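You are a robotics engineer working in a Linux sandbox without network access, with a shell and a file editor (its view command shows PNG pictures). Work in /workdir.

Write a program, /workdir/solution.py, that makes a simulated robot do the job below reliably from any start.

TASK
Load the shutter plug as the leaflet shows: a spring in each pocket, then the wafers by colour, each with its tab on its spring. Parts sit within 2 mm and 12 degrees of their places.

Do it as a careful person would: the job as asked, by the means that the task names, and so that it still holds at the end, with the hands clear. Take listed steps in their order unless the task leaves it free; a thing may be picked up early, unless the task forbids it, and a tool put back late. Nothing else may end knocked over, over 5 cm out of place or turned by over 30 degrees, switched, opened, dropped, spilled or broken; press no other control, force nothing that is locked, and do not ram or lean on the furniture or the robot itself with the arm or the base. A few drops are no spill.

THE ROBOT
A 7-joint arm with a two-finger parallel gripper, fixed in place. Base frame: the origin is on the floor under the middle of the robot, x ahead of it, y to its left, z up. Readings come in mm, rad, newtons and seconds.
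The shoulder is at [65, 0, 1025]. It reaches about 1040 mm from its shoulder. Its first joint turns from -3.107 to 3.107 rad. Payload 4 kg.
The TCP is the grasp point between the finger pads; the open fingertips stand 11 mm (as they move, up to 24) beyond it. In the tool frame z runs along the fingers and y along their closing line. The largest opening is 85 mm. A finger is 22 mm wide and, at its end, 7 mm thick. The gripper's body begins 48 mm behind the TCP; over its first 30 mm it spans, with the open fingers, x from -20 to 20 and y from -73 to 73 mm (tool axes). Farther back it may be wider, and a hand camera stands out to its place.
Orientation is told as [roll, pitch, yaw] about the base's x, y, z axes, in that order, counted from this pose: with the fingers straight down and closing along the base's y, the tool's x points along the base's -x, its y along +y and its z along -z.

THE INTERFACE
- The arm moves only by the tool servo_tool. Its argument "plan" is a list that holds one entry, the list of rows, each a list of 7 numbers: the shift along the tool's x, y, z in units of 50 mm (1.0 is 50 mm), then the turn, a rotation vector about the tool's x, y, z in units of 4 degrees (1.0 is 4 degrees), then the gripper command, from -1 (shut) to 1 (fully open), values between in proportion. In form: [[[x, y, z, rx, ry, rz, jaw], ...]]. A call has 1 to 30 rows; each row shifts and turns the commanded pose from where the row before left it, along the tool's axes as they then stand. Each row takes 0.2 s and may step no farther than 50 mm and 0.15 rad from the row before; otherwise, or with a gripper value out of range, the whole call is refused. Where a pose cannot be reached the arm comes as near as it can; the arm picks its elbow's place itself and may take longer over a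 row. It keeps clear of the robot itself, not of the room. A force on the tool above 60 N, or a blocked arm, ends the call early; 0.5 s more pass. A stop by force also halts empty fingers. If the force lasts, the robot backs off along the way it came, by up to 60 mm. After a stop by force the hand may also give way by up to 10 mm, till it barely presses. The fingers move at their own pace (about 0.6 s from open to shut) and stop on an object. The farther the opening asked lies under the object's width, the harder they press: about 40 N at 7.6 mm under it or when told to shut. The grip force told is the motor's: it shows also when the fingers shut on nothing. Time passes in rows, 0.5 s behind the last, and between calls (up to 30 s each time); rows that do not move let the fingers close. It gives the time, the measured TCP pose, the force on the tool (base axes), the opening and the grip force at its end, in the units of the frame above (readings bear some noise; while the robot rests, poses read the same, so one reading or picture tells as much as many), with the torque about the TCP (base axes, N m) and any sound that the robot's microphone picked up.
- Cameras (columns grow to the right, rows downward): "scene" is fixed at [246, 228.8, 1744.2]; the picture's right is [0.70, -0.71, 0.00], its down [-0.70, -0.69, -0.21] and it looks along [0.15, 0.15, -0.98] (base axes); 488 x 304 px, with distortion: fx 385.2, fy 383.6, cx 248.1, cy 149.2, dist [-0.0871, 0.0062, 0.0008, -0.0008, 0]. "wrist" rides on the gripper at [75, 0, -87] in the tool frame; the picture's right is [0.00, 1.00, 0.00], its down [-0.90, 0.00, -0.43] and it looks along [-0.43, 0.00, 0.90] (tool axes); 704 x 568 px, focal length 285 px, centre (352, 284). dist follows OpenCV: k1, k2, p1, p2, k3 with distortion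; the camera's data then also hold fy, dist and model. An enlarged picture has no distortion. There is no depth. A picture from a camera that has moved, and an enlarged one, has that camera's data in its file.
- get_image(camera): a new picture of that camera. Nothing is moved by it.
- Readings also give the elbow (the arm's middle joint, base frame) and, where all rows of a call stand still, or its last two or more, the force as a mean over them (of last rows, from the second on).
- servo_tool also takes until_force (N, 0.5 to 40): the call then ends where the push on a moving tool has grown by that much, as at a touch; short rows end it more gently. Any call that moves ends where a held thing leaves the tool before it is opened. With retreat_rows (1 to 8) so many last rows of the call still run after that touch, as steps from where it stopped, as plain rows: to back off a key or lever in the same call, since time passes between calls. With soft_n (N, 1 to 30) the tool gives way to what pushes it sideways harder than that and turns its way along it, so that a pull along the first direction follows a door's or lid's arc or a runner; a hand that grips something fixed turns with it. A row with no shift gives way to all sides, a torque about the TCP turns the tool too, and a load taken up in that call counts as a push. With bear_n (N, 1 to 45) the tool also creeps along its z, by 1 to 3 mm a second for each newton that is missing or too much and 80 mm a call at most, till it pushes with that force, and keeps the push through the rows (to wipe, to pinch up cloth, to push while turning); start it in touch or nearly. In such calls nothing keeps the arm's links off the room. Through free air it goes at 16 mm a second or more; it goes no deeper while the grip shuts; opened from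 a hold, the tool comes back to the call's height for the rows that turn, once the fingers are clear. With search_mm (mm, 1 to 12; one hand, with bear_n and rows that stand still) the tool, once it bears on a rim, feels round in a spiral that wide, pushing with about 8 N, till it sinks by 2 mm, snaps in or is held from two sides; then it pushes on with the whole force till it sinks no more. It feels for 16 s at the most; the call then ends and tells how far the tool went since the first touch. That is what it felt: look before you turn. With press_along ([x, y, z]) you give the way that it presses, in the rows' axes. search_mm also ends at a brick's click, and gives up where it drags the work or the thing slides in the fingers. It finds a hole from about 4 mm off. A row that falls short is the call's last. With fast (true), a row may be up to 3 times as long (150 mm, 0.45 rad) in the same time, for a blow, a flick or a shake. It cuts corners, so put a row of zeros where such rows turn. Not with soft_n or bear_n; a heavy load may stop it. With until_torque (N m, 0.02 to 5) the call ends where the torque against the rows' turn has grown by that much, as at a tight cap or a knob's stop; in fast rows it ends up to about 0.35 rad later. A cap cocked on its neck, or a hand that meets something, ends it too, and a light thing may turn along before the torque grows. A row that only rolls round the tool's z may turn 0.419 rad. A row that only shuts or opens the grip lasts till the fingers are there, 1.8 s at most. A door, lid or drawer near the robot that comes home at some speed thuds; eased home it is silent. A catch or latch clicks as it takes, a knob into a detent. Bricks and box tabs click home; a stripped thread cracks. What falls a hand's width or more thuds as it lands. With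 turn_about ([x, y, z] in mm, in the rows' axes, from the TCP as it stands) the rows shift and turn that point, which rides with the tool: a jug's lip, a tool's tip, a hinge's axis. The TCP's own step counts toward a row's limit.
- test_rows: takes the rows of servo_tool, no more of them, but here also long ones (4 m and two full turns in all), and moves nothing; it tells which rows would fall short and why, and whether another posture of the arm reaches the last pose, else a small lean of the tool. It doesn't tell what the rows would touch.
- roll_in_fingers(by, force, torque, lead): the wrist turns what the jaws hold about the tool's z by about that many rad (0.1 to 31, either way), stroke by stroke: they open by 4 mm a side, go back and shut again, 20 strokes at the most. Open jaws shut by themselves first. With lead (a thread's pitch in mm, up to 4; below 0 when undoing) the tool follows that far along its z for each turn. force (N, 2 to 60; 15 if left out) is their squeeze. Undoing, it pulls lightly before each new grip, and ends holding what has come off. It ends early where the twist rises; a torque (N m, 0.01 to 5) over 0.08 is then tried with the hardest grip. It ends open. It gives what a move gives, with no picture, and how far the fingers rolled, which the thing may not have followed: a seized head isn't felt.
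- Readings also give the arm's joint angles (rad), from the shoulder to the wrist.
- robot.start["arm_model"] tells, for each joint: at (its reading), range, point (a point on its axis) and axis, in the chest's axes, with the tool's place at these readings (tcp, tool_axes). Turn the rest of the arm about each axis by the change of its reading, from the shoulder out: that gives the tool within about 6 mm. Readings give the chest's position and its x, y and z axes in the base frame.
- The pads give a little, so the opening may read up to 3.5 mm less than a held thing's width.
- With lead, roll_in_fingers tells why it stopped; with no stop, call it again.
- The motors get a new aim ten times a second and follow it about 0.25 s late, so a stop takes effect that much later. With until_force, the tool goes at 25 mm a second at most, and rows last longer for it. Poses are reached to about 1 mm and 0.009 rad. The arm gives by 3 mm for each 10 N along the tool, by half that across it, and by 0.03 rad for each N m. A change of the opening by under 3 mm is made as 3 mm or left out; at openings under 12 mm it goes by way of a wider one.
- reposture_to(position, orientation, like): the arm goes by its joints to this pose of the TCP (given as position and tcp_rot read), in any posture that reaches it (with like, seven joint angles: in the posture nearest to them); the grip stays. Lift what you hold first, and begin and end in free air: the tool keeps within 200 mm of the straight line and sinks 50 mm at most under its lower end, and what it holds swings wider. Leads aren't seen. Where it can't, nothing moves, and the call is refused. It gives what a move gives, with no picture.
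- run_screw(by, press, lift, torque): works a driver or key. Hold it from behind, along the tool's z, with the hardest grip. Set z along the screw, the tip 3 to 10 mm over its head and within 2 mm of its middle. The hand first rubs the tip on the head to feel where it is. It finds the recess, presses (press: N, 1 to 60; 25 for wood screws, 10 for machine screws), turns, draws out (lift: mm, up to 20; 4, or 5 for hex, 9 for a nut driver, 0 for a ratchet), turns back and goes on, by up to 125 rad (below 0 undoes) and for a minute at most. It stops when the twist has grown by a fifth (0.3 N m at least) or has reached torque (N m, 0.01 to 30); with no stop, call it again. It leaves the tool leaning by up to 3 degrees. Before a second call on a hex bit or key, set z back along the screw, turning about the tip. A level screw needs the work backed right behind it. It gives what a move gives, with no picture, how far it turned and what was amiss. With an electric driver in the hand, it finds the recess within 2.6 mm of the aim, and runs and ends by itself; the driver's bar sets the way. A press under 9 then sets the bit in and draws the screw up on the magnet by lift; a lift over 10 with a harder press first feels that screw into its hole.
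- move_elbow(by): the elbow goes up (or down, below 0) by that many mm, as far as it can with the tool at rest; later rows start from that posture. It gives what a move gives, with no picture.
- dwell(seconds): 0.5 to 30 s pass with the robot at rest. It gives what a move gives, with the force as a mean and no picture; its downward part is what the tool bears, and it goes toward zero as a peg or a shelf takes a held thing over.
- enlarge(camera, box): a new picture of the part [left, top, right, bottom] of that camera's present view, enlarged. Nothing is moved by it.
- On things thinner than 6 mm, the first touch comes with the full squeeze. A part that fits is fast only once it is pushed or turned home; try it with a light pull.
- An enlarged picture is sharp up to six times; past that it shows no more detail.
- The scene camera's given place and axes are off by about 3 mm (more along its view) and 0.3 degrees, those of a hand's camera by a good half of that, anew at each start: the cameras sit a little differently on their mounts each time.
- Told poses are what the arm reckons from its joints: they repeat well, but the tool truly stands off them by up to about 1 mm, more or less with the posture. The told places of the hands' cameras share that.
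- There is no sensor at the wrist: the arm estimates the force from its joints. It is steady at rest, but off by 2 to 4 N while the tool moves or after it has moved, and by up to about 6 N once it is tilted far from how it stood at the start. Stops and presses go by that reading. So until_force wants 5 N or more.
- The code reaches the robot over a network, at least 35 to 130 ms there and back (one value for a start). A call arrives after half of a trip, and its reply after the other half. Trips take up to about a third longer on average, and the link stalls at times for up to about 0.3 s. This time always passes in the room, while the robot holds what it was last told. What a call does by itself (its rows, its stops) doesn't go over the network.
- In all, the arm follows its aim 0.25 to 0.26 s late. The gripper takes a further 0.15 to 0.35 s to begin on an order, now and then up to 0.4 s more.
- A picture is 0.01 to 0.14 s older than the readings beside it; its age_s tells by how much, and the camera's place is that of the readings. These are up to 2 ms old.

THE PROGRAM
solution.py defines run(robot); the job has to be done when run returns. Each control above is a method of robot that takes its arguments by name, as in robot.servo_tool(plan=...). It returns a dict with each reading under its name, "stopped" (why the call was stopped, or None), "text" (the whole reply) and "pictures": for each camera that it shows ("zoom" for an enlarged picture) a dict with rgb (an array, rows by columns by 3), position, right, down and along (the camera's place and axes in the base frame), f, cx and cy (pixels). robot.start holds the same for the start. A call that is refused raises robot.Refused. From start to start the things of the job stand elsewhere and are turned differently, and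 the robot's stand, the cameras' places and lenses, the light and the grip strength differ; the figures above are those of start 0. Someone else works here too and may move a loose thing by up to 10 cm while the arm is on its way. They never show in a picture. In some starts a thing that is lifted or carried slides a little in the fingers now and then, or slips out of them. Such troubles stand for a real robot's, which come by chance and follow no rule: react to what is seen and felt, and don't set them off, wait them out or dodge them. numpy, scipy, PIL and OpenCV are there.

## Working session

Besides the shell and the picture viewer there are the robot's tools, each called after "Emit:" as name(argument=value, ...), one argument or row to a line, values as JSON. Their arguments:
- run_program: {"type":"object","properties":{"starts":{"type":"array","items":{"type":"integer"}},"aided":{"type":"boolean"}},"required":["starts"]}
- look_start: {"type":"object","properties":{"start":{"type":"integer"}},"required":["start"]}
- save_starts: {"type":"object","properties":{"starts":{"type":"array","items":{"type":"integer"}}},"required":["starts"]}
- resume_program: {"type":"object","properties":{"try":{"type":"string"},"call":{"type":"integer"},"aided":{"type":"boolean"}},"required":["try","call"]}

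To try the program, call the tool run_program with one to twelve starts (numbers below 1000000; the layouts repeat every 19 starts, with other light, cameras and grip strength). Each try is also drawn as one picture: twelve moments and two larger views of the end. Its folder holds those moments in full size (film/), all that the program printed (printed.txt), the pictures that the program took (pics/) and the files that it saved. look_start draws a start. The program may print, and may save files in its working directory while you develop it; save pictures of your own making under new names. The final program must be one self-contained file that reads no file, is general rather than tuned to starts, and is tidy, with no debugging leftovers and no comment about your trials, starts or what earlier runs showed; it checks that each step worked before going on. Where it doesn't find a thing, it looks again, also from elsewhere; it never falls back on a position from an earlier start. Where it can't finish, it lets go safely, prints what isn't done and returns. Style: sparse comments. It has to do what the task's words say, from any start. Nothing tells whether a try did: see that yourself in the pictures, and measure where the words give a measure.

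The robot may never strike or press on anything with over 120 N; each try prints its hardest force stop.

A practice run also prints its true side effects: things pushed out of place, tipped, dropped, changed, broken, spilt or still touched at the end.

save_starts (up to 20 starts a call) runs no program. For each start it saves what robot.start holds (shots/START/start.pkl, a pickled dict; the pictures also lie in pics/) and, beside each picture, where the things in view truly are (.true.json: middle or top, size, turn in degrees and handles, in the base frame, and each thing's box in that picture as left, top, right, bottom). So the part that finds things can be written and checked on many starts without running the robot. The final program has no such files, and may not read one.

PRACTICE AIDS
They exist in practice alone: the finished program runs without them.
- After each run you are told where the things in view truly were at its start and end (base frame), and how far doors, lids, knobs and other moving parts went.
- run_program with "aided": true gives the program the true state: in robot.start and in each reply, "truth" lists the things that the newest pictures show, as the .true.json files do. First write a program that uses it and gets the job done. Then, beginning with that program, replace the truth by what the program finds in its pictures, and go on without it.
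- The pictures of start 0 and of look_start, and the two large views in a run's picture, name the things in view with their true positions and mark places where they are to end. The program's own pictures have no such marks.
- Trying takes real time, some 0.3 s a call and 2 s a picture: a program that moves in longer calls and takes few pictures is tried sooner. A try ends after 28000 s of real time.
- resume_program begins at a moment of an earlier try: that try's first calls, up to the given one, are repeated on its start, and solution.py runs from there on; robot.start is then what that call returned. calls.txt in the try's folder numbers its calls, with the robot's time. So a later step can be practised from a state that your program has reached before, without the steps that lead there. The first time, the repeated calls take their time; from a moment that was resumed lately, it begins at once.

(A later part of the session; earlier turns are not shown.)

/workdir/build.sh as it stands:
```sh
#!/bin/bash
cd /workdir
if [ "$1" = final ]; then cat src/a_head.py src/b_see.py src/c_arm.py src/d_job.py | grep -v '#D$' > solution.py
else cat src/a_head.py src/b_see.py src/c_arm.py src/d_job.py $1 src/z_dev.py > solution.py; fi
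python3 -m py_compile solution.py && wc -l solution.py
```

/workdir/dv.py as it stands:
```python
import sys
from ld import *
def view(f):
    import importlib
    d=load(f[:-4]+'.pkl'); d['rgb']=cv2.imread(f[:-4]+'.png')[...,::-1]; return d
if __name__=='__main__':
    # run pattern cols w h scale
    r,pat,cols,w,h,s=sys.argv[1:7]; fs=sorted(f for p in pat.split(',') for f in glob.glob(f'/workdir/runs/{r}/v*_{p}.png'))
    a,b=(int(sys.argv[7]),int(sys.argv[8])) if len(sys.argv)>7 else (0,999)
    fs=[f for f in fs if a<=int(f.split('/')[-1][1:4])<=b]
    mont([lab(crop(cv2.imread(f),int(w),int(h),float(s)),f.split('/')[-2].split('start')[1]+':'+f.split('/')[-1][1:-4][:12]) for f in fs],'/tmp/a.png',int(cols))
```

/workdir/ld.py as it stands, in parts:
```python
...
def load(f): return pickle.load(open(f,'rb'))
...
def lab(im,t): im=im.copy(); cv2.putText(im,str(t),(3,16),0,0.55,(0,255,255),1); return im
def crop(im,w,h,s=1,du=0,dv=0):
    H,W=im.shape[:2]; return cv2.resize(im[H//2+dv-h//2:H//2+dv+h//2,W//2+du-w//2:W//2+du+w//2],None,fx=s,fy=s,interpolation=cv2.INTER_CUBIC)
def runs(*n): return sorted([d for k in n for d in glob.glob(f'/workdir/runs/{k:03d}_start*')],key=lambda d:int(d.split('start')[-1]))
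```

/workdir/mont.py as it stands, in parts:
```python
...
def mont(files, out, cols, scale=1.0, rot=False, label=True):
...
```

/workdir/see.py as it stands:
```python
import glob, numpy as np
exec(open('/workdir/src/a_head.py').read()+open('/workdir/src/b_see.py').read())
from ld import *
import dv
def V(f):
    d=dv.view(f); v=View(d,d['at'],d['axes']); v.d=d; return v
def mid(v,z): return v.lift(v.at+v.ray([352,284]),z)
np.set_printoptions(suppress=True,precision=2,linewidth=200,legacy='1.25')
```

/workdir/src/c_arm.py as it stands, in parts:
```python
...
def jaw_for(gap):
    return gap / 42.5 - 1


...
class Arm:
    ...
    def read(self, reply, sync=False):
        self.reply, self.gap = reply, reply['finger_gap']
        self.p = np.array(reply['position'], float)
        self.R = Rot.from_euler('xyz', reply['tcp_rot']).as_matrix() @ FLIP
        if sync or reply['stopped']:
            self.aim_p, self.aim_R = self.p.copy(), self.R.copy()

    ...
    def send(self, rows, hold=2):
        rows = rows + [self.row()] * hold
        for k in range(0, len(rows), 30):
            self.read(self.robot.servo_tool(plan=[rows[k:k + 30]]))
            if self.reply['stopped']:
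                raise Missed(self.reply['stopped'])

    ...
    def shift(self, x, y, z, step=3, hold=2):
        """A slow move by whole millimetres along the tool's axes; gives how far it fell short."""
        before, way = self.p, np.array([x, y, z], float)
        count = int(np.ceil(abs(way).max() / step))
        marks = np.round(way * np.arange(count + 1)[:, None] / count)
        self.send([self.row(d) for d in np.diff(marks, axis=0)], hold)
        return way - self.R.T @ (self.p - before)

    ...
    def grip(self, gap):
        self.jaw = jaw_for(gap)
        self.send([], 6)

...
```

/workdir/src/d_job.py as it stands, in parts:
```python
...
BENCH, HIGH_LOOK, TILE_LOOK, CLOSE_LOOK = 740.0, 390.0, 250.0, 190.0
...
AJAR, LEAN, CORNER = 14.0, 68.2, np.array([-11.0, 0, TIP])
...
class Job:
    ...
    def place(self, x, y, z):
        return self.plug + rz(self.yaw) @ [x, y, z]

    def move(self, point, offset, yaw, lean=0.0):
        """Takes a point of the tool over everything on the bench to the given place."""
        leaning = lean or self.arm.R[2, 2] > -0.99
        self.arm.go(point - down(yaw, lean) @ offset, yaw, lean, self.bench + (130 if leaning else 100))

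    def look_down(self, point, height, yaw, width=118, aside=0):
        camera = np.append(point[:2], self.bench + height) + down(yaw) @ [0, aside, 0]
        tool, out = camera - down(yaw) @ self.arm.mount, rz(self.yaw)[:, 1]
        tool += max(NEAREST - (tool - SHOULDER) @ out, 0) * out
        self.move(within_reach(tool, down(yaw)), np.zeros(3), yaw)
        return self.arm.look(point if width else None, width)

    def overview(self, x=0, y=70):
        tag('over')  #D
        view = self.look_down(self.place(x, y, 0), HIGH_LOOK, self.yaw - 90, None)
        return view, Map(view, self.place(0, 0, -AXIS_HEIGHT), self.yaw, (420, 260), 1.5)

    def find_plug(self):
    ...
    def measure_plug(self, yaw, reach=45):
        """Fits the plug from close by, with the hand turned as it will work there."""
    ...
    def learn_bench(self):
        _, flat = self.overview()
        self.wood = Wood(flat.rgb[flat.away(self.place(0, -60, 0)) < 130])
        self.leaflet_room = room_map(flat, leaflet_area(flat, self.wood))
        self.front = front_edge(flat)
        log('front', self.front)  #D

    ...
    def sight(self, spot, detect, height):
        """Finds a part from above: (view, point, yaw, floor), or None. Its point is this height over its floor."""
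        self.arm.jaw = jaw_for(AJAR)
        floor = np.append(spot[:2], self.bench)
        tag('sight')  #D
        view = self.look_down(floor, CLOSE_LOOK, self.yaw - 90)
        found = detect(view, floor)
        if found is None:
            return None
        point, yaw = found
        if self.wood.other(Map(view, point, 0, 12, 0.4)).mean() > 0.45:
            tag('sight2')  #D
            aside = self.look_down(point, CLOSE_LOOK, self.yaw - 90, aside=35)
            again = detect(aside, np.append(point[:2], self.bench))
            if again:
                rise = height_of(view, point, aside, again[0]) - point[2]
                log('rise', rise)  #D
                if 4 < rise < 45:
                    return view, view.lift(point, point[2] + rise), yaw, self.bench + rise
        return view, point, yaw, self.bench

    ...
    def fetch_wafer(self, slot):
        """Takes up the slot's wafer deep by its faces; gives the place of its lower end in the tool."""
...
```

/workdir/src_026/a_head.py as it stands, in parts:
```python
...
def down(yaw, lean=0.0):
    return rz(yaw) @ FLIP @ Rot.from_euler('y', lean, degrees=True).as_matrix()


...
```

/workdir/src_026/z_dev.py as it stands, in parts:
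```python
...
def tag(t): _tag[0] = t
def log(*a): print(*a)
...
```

View /tmp/a.png

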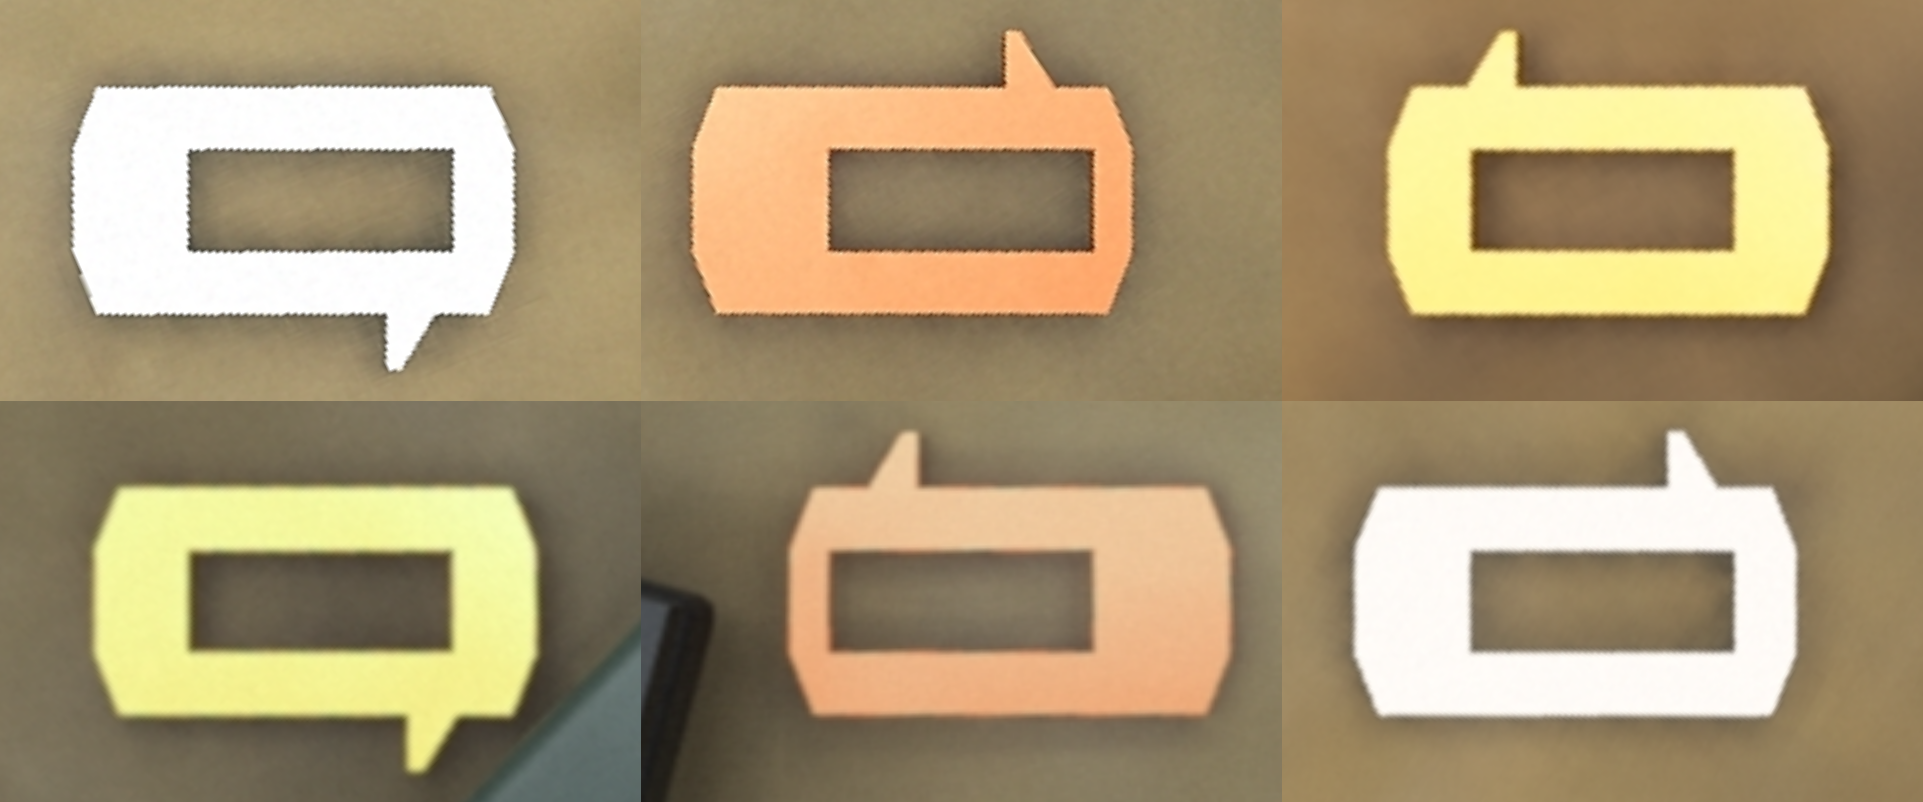

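```bash
cd /workdir && python3 - <<'E'
s=open('src/d_job.py').read()
s=s.replace("""    def look_down(self, point, height, yaw, width=118, aside=0):
        camera = np.append(point[:2], self.bench + height) + down(yaw) @ [0, aside, 0]
""","""    def look_down(self, point, height, yaw, width=118, aside=(0, 0)):
        camera = np.append(point[:2], self.bench + height) + down(yaw)[:, :2] @ aside
""")
s=s.replace("aside=35)","aside=(0, 35))")
open('src/d_job.py','w').write(s)
E
cat > src/x_drop.py <<'E'

def work(self):
    a = self.arm
    self.find_plug(); self.learn_bench(); self.measure_plug(self.yaw - 90)
    rng = np.random.default_rng(int(abs(self.plug[0] * 100)))
    for slot in range(6):
        try:
            held = self.fetch_wafer(slot)
            here = a.p.copy(); rack = self.rack[0]
            spot = [here, self.place(40, -15, 0), here, self.place(10, -70, 0), (rack + self.plug) / 2, self.place(5, 0, 0)][slot]
            spot = np.append(spot[:2] + rng.uniform(-8, 8, 2), self.bench + rng.uniform(52, 66))
            self.move(spot, held, self.yaw - 90 + rng.uniform(-60, 60), rng.choice([0, 6])); a.grip(14); a.send([], 4)
            spot[2] = self.bench
            tag('tile'); self.look_down(spot, TILE_LOOK, self.yaw - 90, 264)
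        except Missed as m:
            log('MISSED', m); a.grip(14); a.shift(0, 0, -20, 5); self.rack, self.metals = None, {}
    self.overview(40, 0)
    truth = [t for t in self.robot.get_image(camera='wrist')['truth'] if t['name'].endswith(' wafer')]
    log(truth)
    a.jaw = jaw_for(AJAR)
    for t in truth:
        p = np.array(t['middle'], float); log('TRUE', t)
        q = p + [*rng.uniform(-3, 3, 2), 0]; q[2] = self.bench + 15
        for aside in ((70, 0), (-40, 100), (-40, -100)):
            tag('three'); self.look_down(q, CLOSE_LOOK, self.yaw - 90, 118, aside)
    pickle.dump(dict(plug=self.plug, yaw=self.yaw, bench=self.bench, warm=self.wood.warm, grey=self.wood.grey, truth=truth), open('state.pkl', 'wb'))
Job.work = work
E
./build.sh src/x_drop.py; head -c 700 $(ls shots/*/pics/*wrist*.true.json | head -1)
```

```text
1232 solution.py
{"time_s": 0.0, "things": []}
```

```bash
cd /workdir && head -c 900 $(ls shots/7/pics/*scene*.true.json | head -1); grep -n "truth" src/*.py t*.py lib*.py | head; grep -l truth runs/*/solution.py | head -3
```

```text
{"time_s": 0.0, "things": [{"name": "copper wafer", "centre": [476.0, 252.0, 763.0], "size": [2.0, 14.0, 22.0], "yaw": -48.0, "tilt": 0, "foot_top_z": [752.0, 774.0]}, {"name": "brass wafer", "centre": [401.0, 335.0, 763.0], "size": [2.0, 14.0, 22.0], "yaw": -48.0, "tilt": 0, "foot_top_z": [752.0, 774.0]}, {"name": "steel wafer", "centre": [438.0, 293.0, 763.0], "size": [2.0, 14.0, 22.0], "yaw": -48.0, "tilt": 0, "foot_top_z": [752.0, 774.0]}, {"name": "steel wafer", "centre": [420.0, 314.0, 763.0], "size": [2.0, 14.0, 22.0], "yaw": -48.0, "tilt": 0, "foot_top_z": [752.0, 774.0]}, {"name": "copper wafer", "centre": [457.0, 272.0, 763.0], "size": [2.0, 14.0, 22.0], "yaw": -48.0, "tilt": 0, "foot_top_z": [752.0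, 774.0]}, {"name": "brass wafer", "centre": [382.0, 356.0, 763.0], "size": [2.0, 14.0, 22.0], "yaw": -48.0, "tilt": 0, "foot_top_z": [752.0, 774.0]}, {"name": "spring holder", "centsrc/x_drop.py:18:    truth = [t for t in self.robot.get_image(camera='wrist')['truth'] if t['name'].endswith(' wafer')]
src/x_drop.py:19:    log(truth)
src/x_drop.py:21:    for t in truth:
src/x_drop.py:26:    pickle.dump(dict(plug=self.plug, yaw=self.yaw, bench=self.bench, warm=self.wood.warm, grey=self.wood.grey, truth=truth), open('state.pkl', 'wb'))
t1.py:8:    pl=np.array([t for t in json.load(open(d+'/truth.json')) if t['name']=='shutter plug'][0]['centre']); out=[]
t3.py:8:    th=json.load(open(d+'/truth.json')); T=lambda n:[t for t in th if t['name']==n]
t8.py:15:    t={o['name']:o for o in json.load(open(d+'/truth.json'))}; c=np.array(t['shutter plug']['centre'])
lib1.py:11:        s.robot = robot; s.take(robot.start); s.sync(); s.jaw = 1.0; s.truth = {}
lib1.py:53:        tr = rep.get('truth') or []
lib1.py:55:        for t in tr: s.truth[(t['name'], tuple(t['centre']))] = t
runs/003_start1/solution.py
runs/005_start0/solution.py
runs/005_start2/solution.py
```

```bash
cd /workdir && sed -n 50,58p lib1.py; sed -i "s/t\['middle'\]/t['centre']/" src/x_drop.py && ./build.sh src/x_drop.py
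```

```text
            u = int(np.clip(352 + 284.6 * c[0] / c[2] - w / 2, 0, 704 - w)); v = int(np.clip(284 + 284.6 * c[1] / c[2] - h / 2, 0, 568 - h))
            rep = s.robot.enlarge(camera='wrist', box=[u, v, u + w, v + h]); pic = rep['pictures']['zoom']
        pic = dict(pic); pic['tcp'] = s.p.copy(); pic['R'] = s.R.copy(); pic['gap'] = s.rep['finger_gap']
        tr = rep.get('truth') or []
        if isinstance(tr, dict): tr = tr.get('things', [])
        for t in tr: s.truth[(t['name'], tuple(t['centre']))] = t
        if name: pickle.dump(pic, open(name + '.pkl', 'wb'))
        return pic
1232 solution.py
```

Emit:
run_program(
  starts=[1,5,6,9,11,14,15,17],
  aided=true,
)

```text
start 1: the program ran to its end; ended at 254 s after 164 calls; force stops 0; side effects: none; picture: runs/030_start1/film.png
truly, at the start (base frame, mm): brass wafer middle [490.0, 280.0, 763.0], turned -65.0 degrees; steel wafer middle [514.0, 229.0, 763.0], turned -65.0 degrees; steel wafer middle [502.0, 254.0, 763.0], turned -65.0 degrees; brass wafer middle [478.0, 305.0, 763.0], turned -65.0 degrees; spring holder middle [318.0, 523.0, 750.0], turned -45.0 degrees; shutter plug middle [460.0, 424.0, 776.0], turned -45.0 degrees; wafer holder middle [507.0, 241.0, 749.0], turned -65.0 degrees
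truly, at the end (base frame, mm): wafer spring middle [228.0, 544.0, 746.0], turned -117.0 degrees; copper wafer middle [476.0, 354.0, 741.0], turned 119.0 degrees; wafer spring middle [227.0, 479.0, 746.0], turned 126.0 degrees; brass wafer middle [461.0, 421.0, 776.0], turned 135.0 degrees; steel wafer middle [412.0, 378.0, 741.0], turned 172.0 degrees; wafer spring middle [337.0, 544.0, 746.0], turned -86.0 degrees; steel wafer middle [503.0, 254.0, 760.0], turned 65.0 degrees; copper wafer middle [544.0, 265.0, 741.0], turned -67.0 degrees; brass wafer middle [512.0, 387.0, 741.0], turned -176.0 degrees; shutter plug middle [460.0, 424.0, 776.0], turned -45.0 degrees; spring holder middle [318.0, 523.0, 750.0], turned -45.0 degrees; wafer holder middle [504.0, 244.0, 749.0], turned -64.0 degrees; leaflet middle [656.0, 551.0, 873.0], turned -28.0 degrees

start 5: the program ran to its end; ended at 243 s after 160 calls; force stops 0; side effects: none; picture: runs/030_start5/film.png
truly, at the start (base frame, mm): wafer spring middle [367.0, 575.0, 746.0], turned -89.0 degrees; copper wafer middle [696.0, 278.0, 763.0], turned -23.0 degrees; brass wafer middle [593.0, 322.0, 763.0], turned -23.0 degrees; wafer spring middle [478.0, 631.0, 746.0], turned 155.0 degrees; steel wafer middle [645.0, 300.0, 763.0], turned -23.0 degrees; steel wafer middle [619.0, 311.0, 763.0], turned -23.0 degrees; copper wafer middle [671.0, 289.0, 763.0], turned -23.0 degrees; brass wafer middle [568.0, 333.0, 763.0], turned -23.0 degrees; wafer holder middle [632.0, 305.0, 749.0], turned -23.0 degrees; shutter plug middle [566.0, 460.0, 776.0], turned -45.0 degrees; spring holder middle [424.0, 559.0, 750.0], turned -45.0 degrees
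truly, at the end (base frame, mm): wafer spring middle [367.0, 575.0, 746.0], turned -89.0 degrees; brass wafer middle [595.0, 544.0, 741.0], turned 152.0 degrees; steel wafer middle [526.0, 410.0, 751.0], turned 94.0 degrees; steel wafer middle [680.0, 319.0, 741.0], turned 96.0 degrees; wafer spring middle [520.0, 496.0, 746.0], turned -157.0 degrees; brass wafer middle [554.0, 394.0, 747.0], turned 139.0 degrees; shutter plug middle [566.0, 460.0, 776.0], turned -45.0 degrees; spring holder middle [424.0, 559.0, 750.0], turned -45.0 degrees; wafer holder middle [631.0, 305.0, 749.0], turned -23.0 degrees

start 6: the program ran to its end; ended at 246 s after 160 calls; force stops 0; side effects: none; picture: runs/030_start6/film.png
truly, at the start (base frame, mm): brass wafer middle [522.0, 232.0, 763.0], turned -61.0 degrees; brass wafer middle [509.0, 256.0, 763.0], turned -61.0 degrees; spring holder middle [460.0, 453.0, 750.0], turned -45.0 degrees
truly, at the end (base frame, mm): wafer spring middle [404.0, 448.0, 746.0], turned 2.0 degrees; copper wafer middle [585.0, 272.0, 746.0], turned -77.0 degrees; wafer spring middle [478.0, 516.0, 746.0], turned 160.0 degrees; brass wafer middle [630.0, 399.0, 741.0], turned -122.0 degrees; wafer spring middle [489.0, 491.0, 746.0], turned -66.0 degrees; steel wafer middle [555.0, 298.0, 751.0], turned 99.0 degrees; wafer spring middle [527.0, 497.0, 746.0], turned -21.0 degrees; steel wafer middle [592.0, 199.0, 741.0], turned 105.0 degrees; copper wafer middle [593.0, 176.0, 741.0], turned 145.0 degrees; wafer spring middle [577.0, 450.0, 746.0], turned 45.0 degrees; shutter plug middle [601.0, 354.0, 776.0], turned -45.0 degrees; wafer holder middle [541.0, 195.0, 749.0], turned -60.0 degrees; spring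 holder middle [460.0, 453.0, 750.0], turned -45.0 degrees; leaflet middle [763.0, 583.0, 873.0], turned -38.0 degrees

start 9: the program ran to its end; ended at 254 s after 166 calls; force stops 0; side effects: none; picture: runs/030_start9/film.png
truly, at the start (base frame, mm): copper wafer middle [524.0, 286.0, 763.0], turned -39.0 degrees; brass wafer middle [437.0, 356.0, 763.0], turned -39.0 degrees
truly, at the end (base frame, mm): copper wafer middle [496.0, 382.0, 751.0], turned -17.0 degrees; wafer spring middle [250.0, 631.0, 746.0], turned -49.0 degrees; brass wafer middle [407.0, 427.0, 741.0], turned 93.0 degrees; wafer spring middle [293.0, 503.0, 746.0], turned -50.0 degrees; steel wafer middle [462.0, 421.0, 747.0], turned 136.0 degrees; wafer spring middle [319.0, 537.0, 746.0], turned -118.0 degrees; steel wafer middle [562.0, 308.0, 741.0], turned -164.0 degrees; copper wafer middle [534.0, 278.0, 760.0], turned -18.0 degrees; brass wafer middle [473.0, 389.0, 741.0], turned 66.0 degrees; wafer holder middle [489.0, 312.0, 749.0], turned -39.0 degrees; spring holder middle [354.0, 559.0, 750.0], turned -45.0 degrees; leaflet middle [571.0, 711.0, 873.0], turned -45.0 degrees

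start 11: the program ran to its end; ended at 254 s after 180 calls; force stops 0; side effects: none; picture: runs/030_start11/film.png
truly, at the start (base frame, mm): copper wafer middle [522.0, 134.0, 763.0], turned -18.0 degrees; spring holder middle [283.0, 488.0, 750.0], turned -45.0 degrees
truly, at the end (base frame, mm): copper wafer middle [449.0, 288.0, 746.0], turned -55.0 degrees; wafer spring middle [245.0, 485.0, 746.0], turned 81.0 degrees; brass wafer middle [476.0, 408.0, 741.0], turned -14.0 degrees; wafer spring middle [269.0, 457.0, 746.0], turned -172.0 degrees; steel wafer middle [407.0, 335.0, 747.0], turned 108.0 degrees; steel wafer middle [464.0, 208.0, 741.0], turned -126.0 degrees; wafer spring middle [345.0, 406.0, 746.0], turned -172.0 degrees; copper wafer middle [497.0, 143.0, 760.0], turned 174.0 degrees; brass wafer middle [397.0, 317.0, 741.0], turned 174.0 degrees; shutter plug middle [424.0, 389.0, 776.0], turned -45.0 degrees; spring holder middle [283.0, 488.0, 750.0], turned -45.0 degrees; wafer holder middle [454.0, 154.0, 749.0], turned -18.0 degrees; leaflet middle [565.0, 588.0, 873.0], turned -53.0 degrees

start 14: the program ran to its end; ended at 246 s after 166 calls; force stops 0; side effects: none; picture: runs/030_start14/film.png
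truly, at the start (base frame, mm): brass wafer middle [379.0, 256.0, 763.0], turned -29.0 degrees; spring holder middle [319.0, 456.0, 750.0], turned -45.0 degrees; shutter plug middle [460.0, 354.0, 776.0], turned -45.0 degrees; wafer holder middle [440.0, 221.0, 749.0], turned -29.0 degrees
truly, at the end (base frame, mm): wafer spring middle [231.0, 501.0, 746.0], turned -148.0 degrees; copper wafer middle [445.0, 291.0, 751.0], turned -12.0 degrees; wafer spring middle [260.0, 467.0, 742.0], turned -24.0 degrees; brass wafer middle [486.0, 391.0, 741.0], turned -103.0 degrees; wafer spring middle [344.0, 491.0, 746.0], turned -87.0 degrees; steel wafer middle [452.0, 215.0, 763.0], turned -29.0 degrees; steel wafer middle [429.0, 230.0, 760.0], turned -91.0 degrees; copper wafer middle [465.0, 204.0, 760.0], turned -67.0 degrees; brass wafer middle [502.0, 305.0, 745.0], turned -56.0 degrees; shutter plug middle [460.0, 354.0, 776.0], turned -45.0 degrees; wafer holder middle [439.0, 220.0, 749.0], turned -29.0 degrees; spring holder middle [319.0, 456.0, 750.0], turned -45.0 degrees; leaflet middle [584.0, 556.0, 873.0], turned -43.0 degrees

start 15: the program ran to its end; ended at 258 s after 162 calls; force stops 0; side effects: none; picture: runs/030_start15/film.png
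truly, at the start (base frame, mm): wafer spring middle [245.0, 435.0, 746.0], turned -101.0 degrees; wafer spring middle [227.0, 418.0, 746.0], turned -177.0 degrees; brass wafer middle [374.0, 202.0, 763.0], turned -31.0 degrees; wafer holder middle [433.0, 164.0, 749.0], turned -31.0 degrees; shutter plug middle [460.0, 354.0, 776.0], turned -45.0 degrees
truly, at the end (base frame, mm): wafer spring middle [245.0, 435.0, 746.0], turned -101.0 degrees; copper wafer middle [453.0, 260.0, 751.0], turned -79.0 degrees; wafer spring middle [227.0, 418.0, 746.0], turned -177.0 degrees; brass wafer middle [371.0, 357.0, 741.0], turned -164.0 degrees; wafer spring middle [337.0, 493.0, 746.0], turned 49.0 degrees; steel wafer middle [440.0, 308.0, 741.0], turned 17.0 degrees; wafer spring middle [309.0, 411.0, 746.0], turned 70.0 degrees; steel wafer middle [422.0, 172.0, 763.0], turned -30.0 degrees; copper wafer middle [461.0, 140.0, 760.0], turned -88.0 degrees; brass wafer middle [456.0, 294.0, 741.0], turned 53.0 degrees; shutter plug middle [460.0, 354.0, 776.0], turned -45.0 degrees; spring holder middle [318.0, 453.0, 750.0], turned -45.0 degrees; wafer holder middle [433.0, 164.0, 749.0], turned -31.0 degrees; leaflet middle [551.0, 513.0, 873.0], turned -48.0 degrees

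start 17: the program ran to its end; ended at 243 s after 161 calls; force stops 0; side effects: none; picture: runs/030_start17/film.png
truly, at the start (base frame, mm): brass wafer middle [635.0, 313.0, 763.0], turned -26.0 degrees; steel wafer middle [660.0, 300.0, 763.0], turned -26.0 degrees; copper wafer middle [711.0, 276.0, 763.0], turned -26.0 degrees; brass wafer middle [610.0, 325.0, 763.0], turned -26.0 degrees; shutter plug middle [530.0, 424.0, 776.0], turned -45.0 degrees
truly, at the end (base frame, mm): brass wafer middle [636.0, 471.0, 741.0], turned -84.0 degrees; steel wafer middle [499.0, 388.0, 747.0], turned 159.0 degrees; steel wafer middle [650.0, 292.0, 760.0], turned 41.0 degrees; wafer spring middle [366.0, 472.0, 746.0], turned -132.0 degrees; wafer spring middle [475.0, 423.0, 746.0], turned 121.0 degrees; brass wafer middle [475.0, 335.0, 747.0], turned 132.0 degrees; shutter plug middle [530.0, 424.0, 776.0], turned -45.0 degrees; spring holder middle [389.0, 523.0, 750.0], turned -45.0 degrees; wafer holder middle [673.0, 293.0, 749.0], turned -26.0 degrees
```

```bash
cd /workdir && grep -hE "MISSED|Error" runs/030_*/log.txt; cat > /tmp/t.py <<'E'
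from see import *
import pickle
cases=[]
for d in runs(30):
    st=pickle.load(open(d+'/state.pkl','rb')); fs=sorted(glob.glob(d+'/v*_three.png'))
    for k,t in enumerate(st['truth']):
        if len(fs)>=3*k+3: cases.append((d.split('start')[1],st,t,fs[3*k:3*k+3]))
pickle.dump(cases,open('/tmp/cases.pkl','wb'))
print(len(cases))
ims=[]
for i,(s,st,t,fs) in enumerate(cases):
    print(i,s,t['name'],t['centre'],t['yaw'],t['tilt'],t['foot_top_z'])
    if i<24:
      for f in fs: ims.append(lab(crop(cv2.imread(f),440,400,0.48),f'{i} {t["centre"][2]-740:.0f}'))
mont(ims,'/tmp/a.png',9)
E
python3 -c "import os;exec(open('/tmp/t.py').read())"
```

```text
MISSED something is in the way of the fingers
MISSED something is in the way of the fingers
46
0 1 copper wafer [476.0, 354.0, 741.0] 119.0 90 [740.0, 742.0]
1 1 brass wafer [461.0, 421.0, 776.0] 135.0 0 [765.0, 787.0]
2 1 steel wafer [412.0, 378.0, 741.0] 172.0 90 [740.0, 742.0]
3 1 steel wafer [503.0, 254.0, 760.0] 65.0 90 [759.0, 761.0]
4 1 copper wafer [544.0, 265.0, 741.0] -67.0 90 [740.0, 742.0]
5 1 brass wafer [512.0, 387.0, 741.0] -176.0 90 [740.0, 742.0]
6 5 copper wafer [696.0, 279.0, 763.0] -23.0 0 [752.0, 774.0]
7 5 brass wafer [595.0, 544.0, 741.0] 152.0 90 [740.0, 742.0]
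8 5 steel wafer [526.0, 410.0, 751.0] 94.0 0 [740.0, 762.0]
9 5 steel wafer [680.0, 319.0, 741.0] 96.0 90 [740.0, 742.0]
10 5 copper wafer [690.0, 288.0, 765.0] -55.0 79 [756.0, 774.0]
11 5 brass wafer [554.0, 394.0, 747.0] 139.0 90 [740.0, 754.0]
12 6 copper wafer [585.0, 272.0, 746.0] -77.0 79 [737.0, 755.0]
13 6 brass wafer [630.0, 399.0, 741.0] -122.0 90 [740.0, 742.0]
14 6 steel wafer [555.0, 298.0, 751.0] 99.0 0 [740.0, 762.0]
15 6 steel wafer [592.0, 199.0, 741.0] 105.0 90 [740.0, 742.0]
16 6 copper wafer [593.0, 176.0, 741.0] 145.0 90 [740.0, 742.0]
17 6 brass wafer [632.0, 326.0, 755.0] 124.0 90 [748.0, 762.0]
18 9 copper wafer [496.0, 382.0, 751.0] -17.0 0 [740.0, 762.0]
19 9 brass wafer [407.0, 427.0, 741.0] 93.0 90 [740.0, 742.0]
20 9 steel wafer [462.0, 421.0, 747.0] 136.0 90 [740.0, 754.0]
21 9 steel wafer [562.0, 308.0, 741.0] -164.0 90 [740.0, 742.0]
22 9 copper wafer [534.0, 278.0, 760.0] -18.0 90 [759.0, 761.0]
23 9 brass wafer [473.0, 389.0, 741.0] 66.0 90 [740.0, 742.0]
24 11 copper wafer [449.0, 288.0, 746.0] -55.0 79 [737.0, 755.0]
25 11 brass wafer [476.0, 408.0, 741.0] -14.0 90 [740.0, 742.0]
26 11 steel wafer [407.0, 335.0, 747.0] 108.0 90 [740.0, 754.0]
27 11 steel wafer [464.0, 208.0, 741.0] -126.0 90 [740.0, 742.0]
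28 11 copper wafer [497.0, 143.0, 760.0] 174.0 90 [759.0, 761.0]
29 11 brass wafer [397.0, 317.0, 741.0] 174.0 90 [740.0, 742.0]
30 14 copper wafer [445.0, 291.0, 751.0] -12.0 0 [740.0, 762.0]
31 14 brass wafer [486.0, 391.0, 741.0] -103.0 90 [740.0, 742.0]
32 14 steel wafer [429.0, 230.0, 760.0] -91.0 90 [759.0, 761.0]
33 14 copper wafer [465.0, 204.0, 760.0] -67.0 90 [759.0, 761.0]
34 14 brass wafer [502.0, 305.0, 745.0] -56.0 106 [739.0, 751.0]
35 15 copper wafer [453.0, 260.0, 751.0] -79.0 0 [740.0, 762.0]
36 15 brass wafer [371.0, 357.0, 741.0] -164.0 90 [740.0, 742.0]
37 15 steel wafer [440.0, 308.0, 741.0] 17.0 90 [740.0, 742.0]
38 15 copper wafer [461.0, 140.0, 760.0] -88.0 90 [759.0, 761.0]
39 15 brass wafer [456.0, 294.0, 741.0] 53.0 90 [740.0, 742.0]
40 17 copper wafer [603.0, 375.0, 746.0] -32.0 79 [737.0, 755.0]
41 17 brass wafer [636.0, 471.0, 741.0] -84.0 90 [740.0, 742.0]
42 17 steel wafer [499.0, 388.0, 747.0] 159.0 90 [740.0, 754.0]
43 17 steel wafer [650.0, 292.0, 760.0] 41.0 90 [759.0, 761.0]
44 17 copper wafer [701.0, 269.0, 770.0] -30.0 0 [759.0, 781.0]
45 17 brass wafer [475.0, 335.0, 747.0] 132.0 90 [740.0, 754.0]
```

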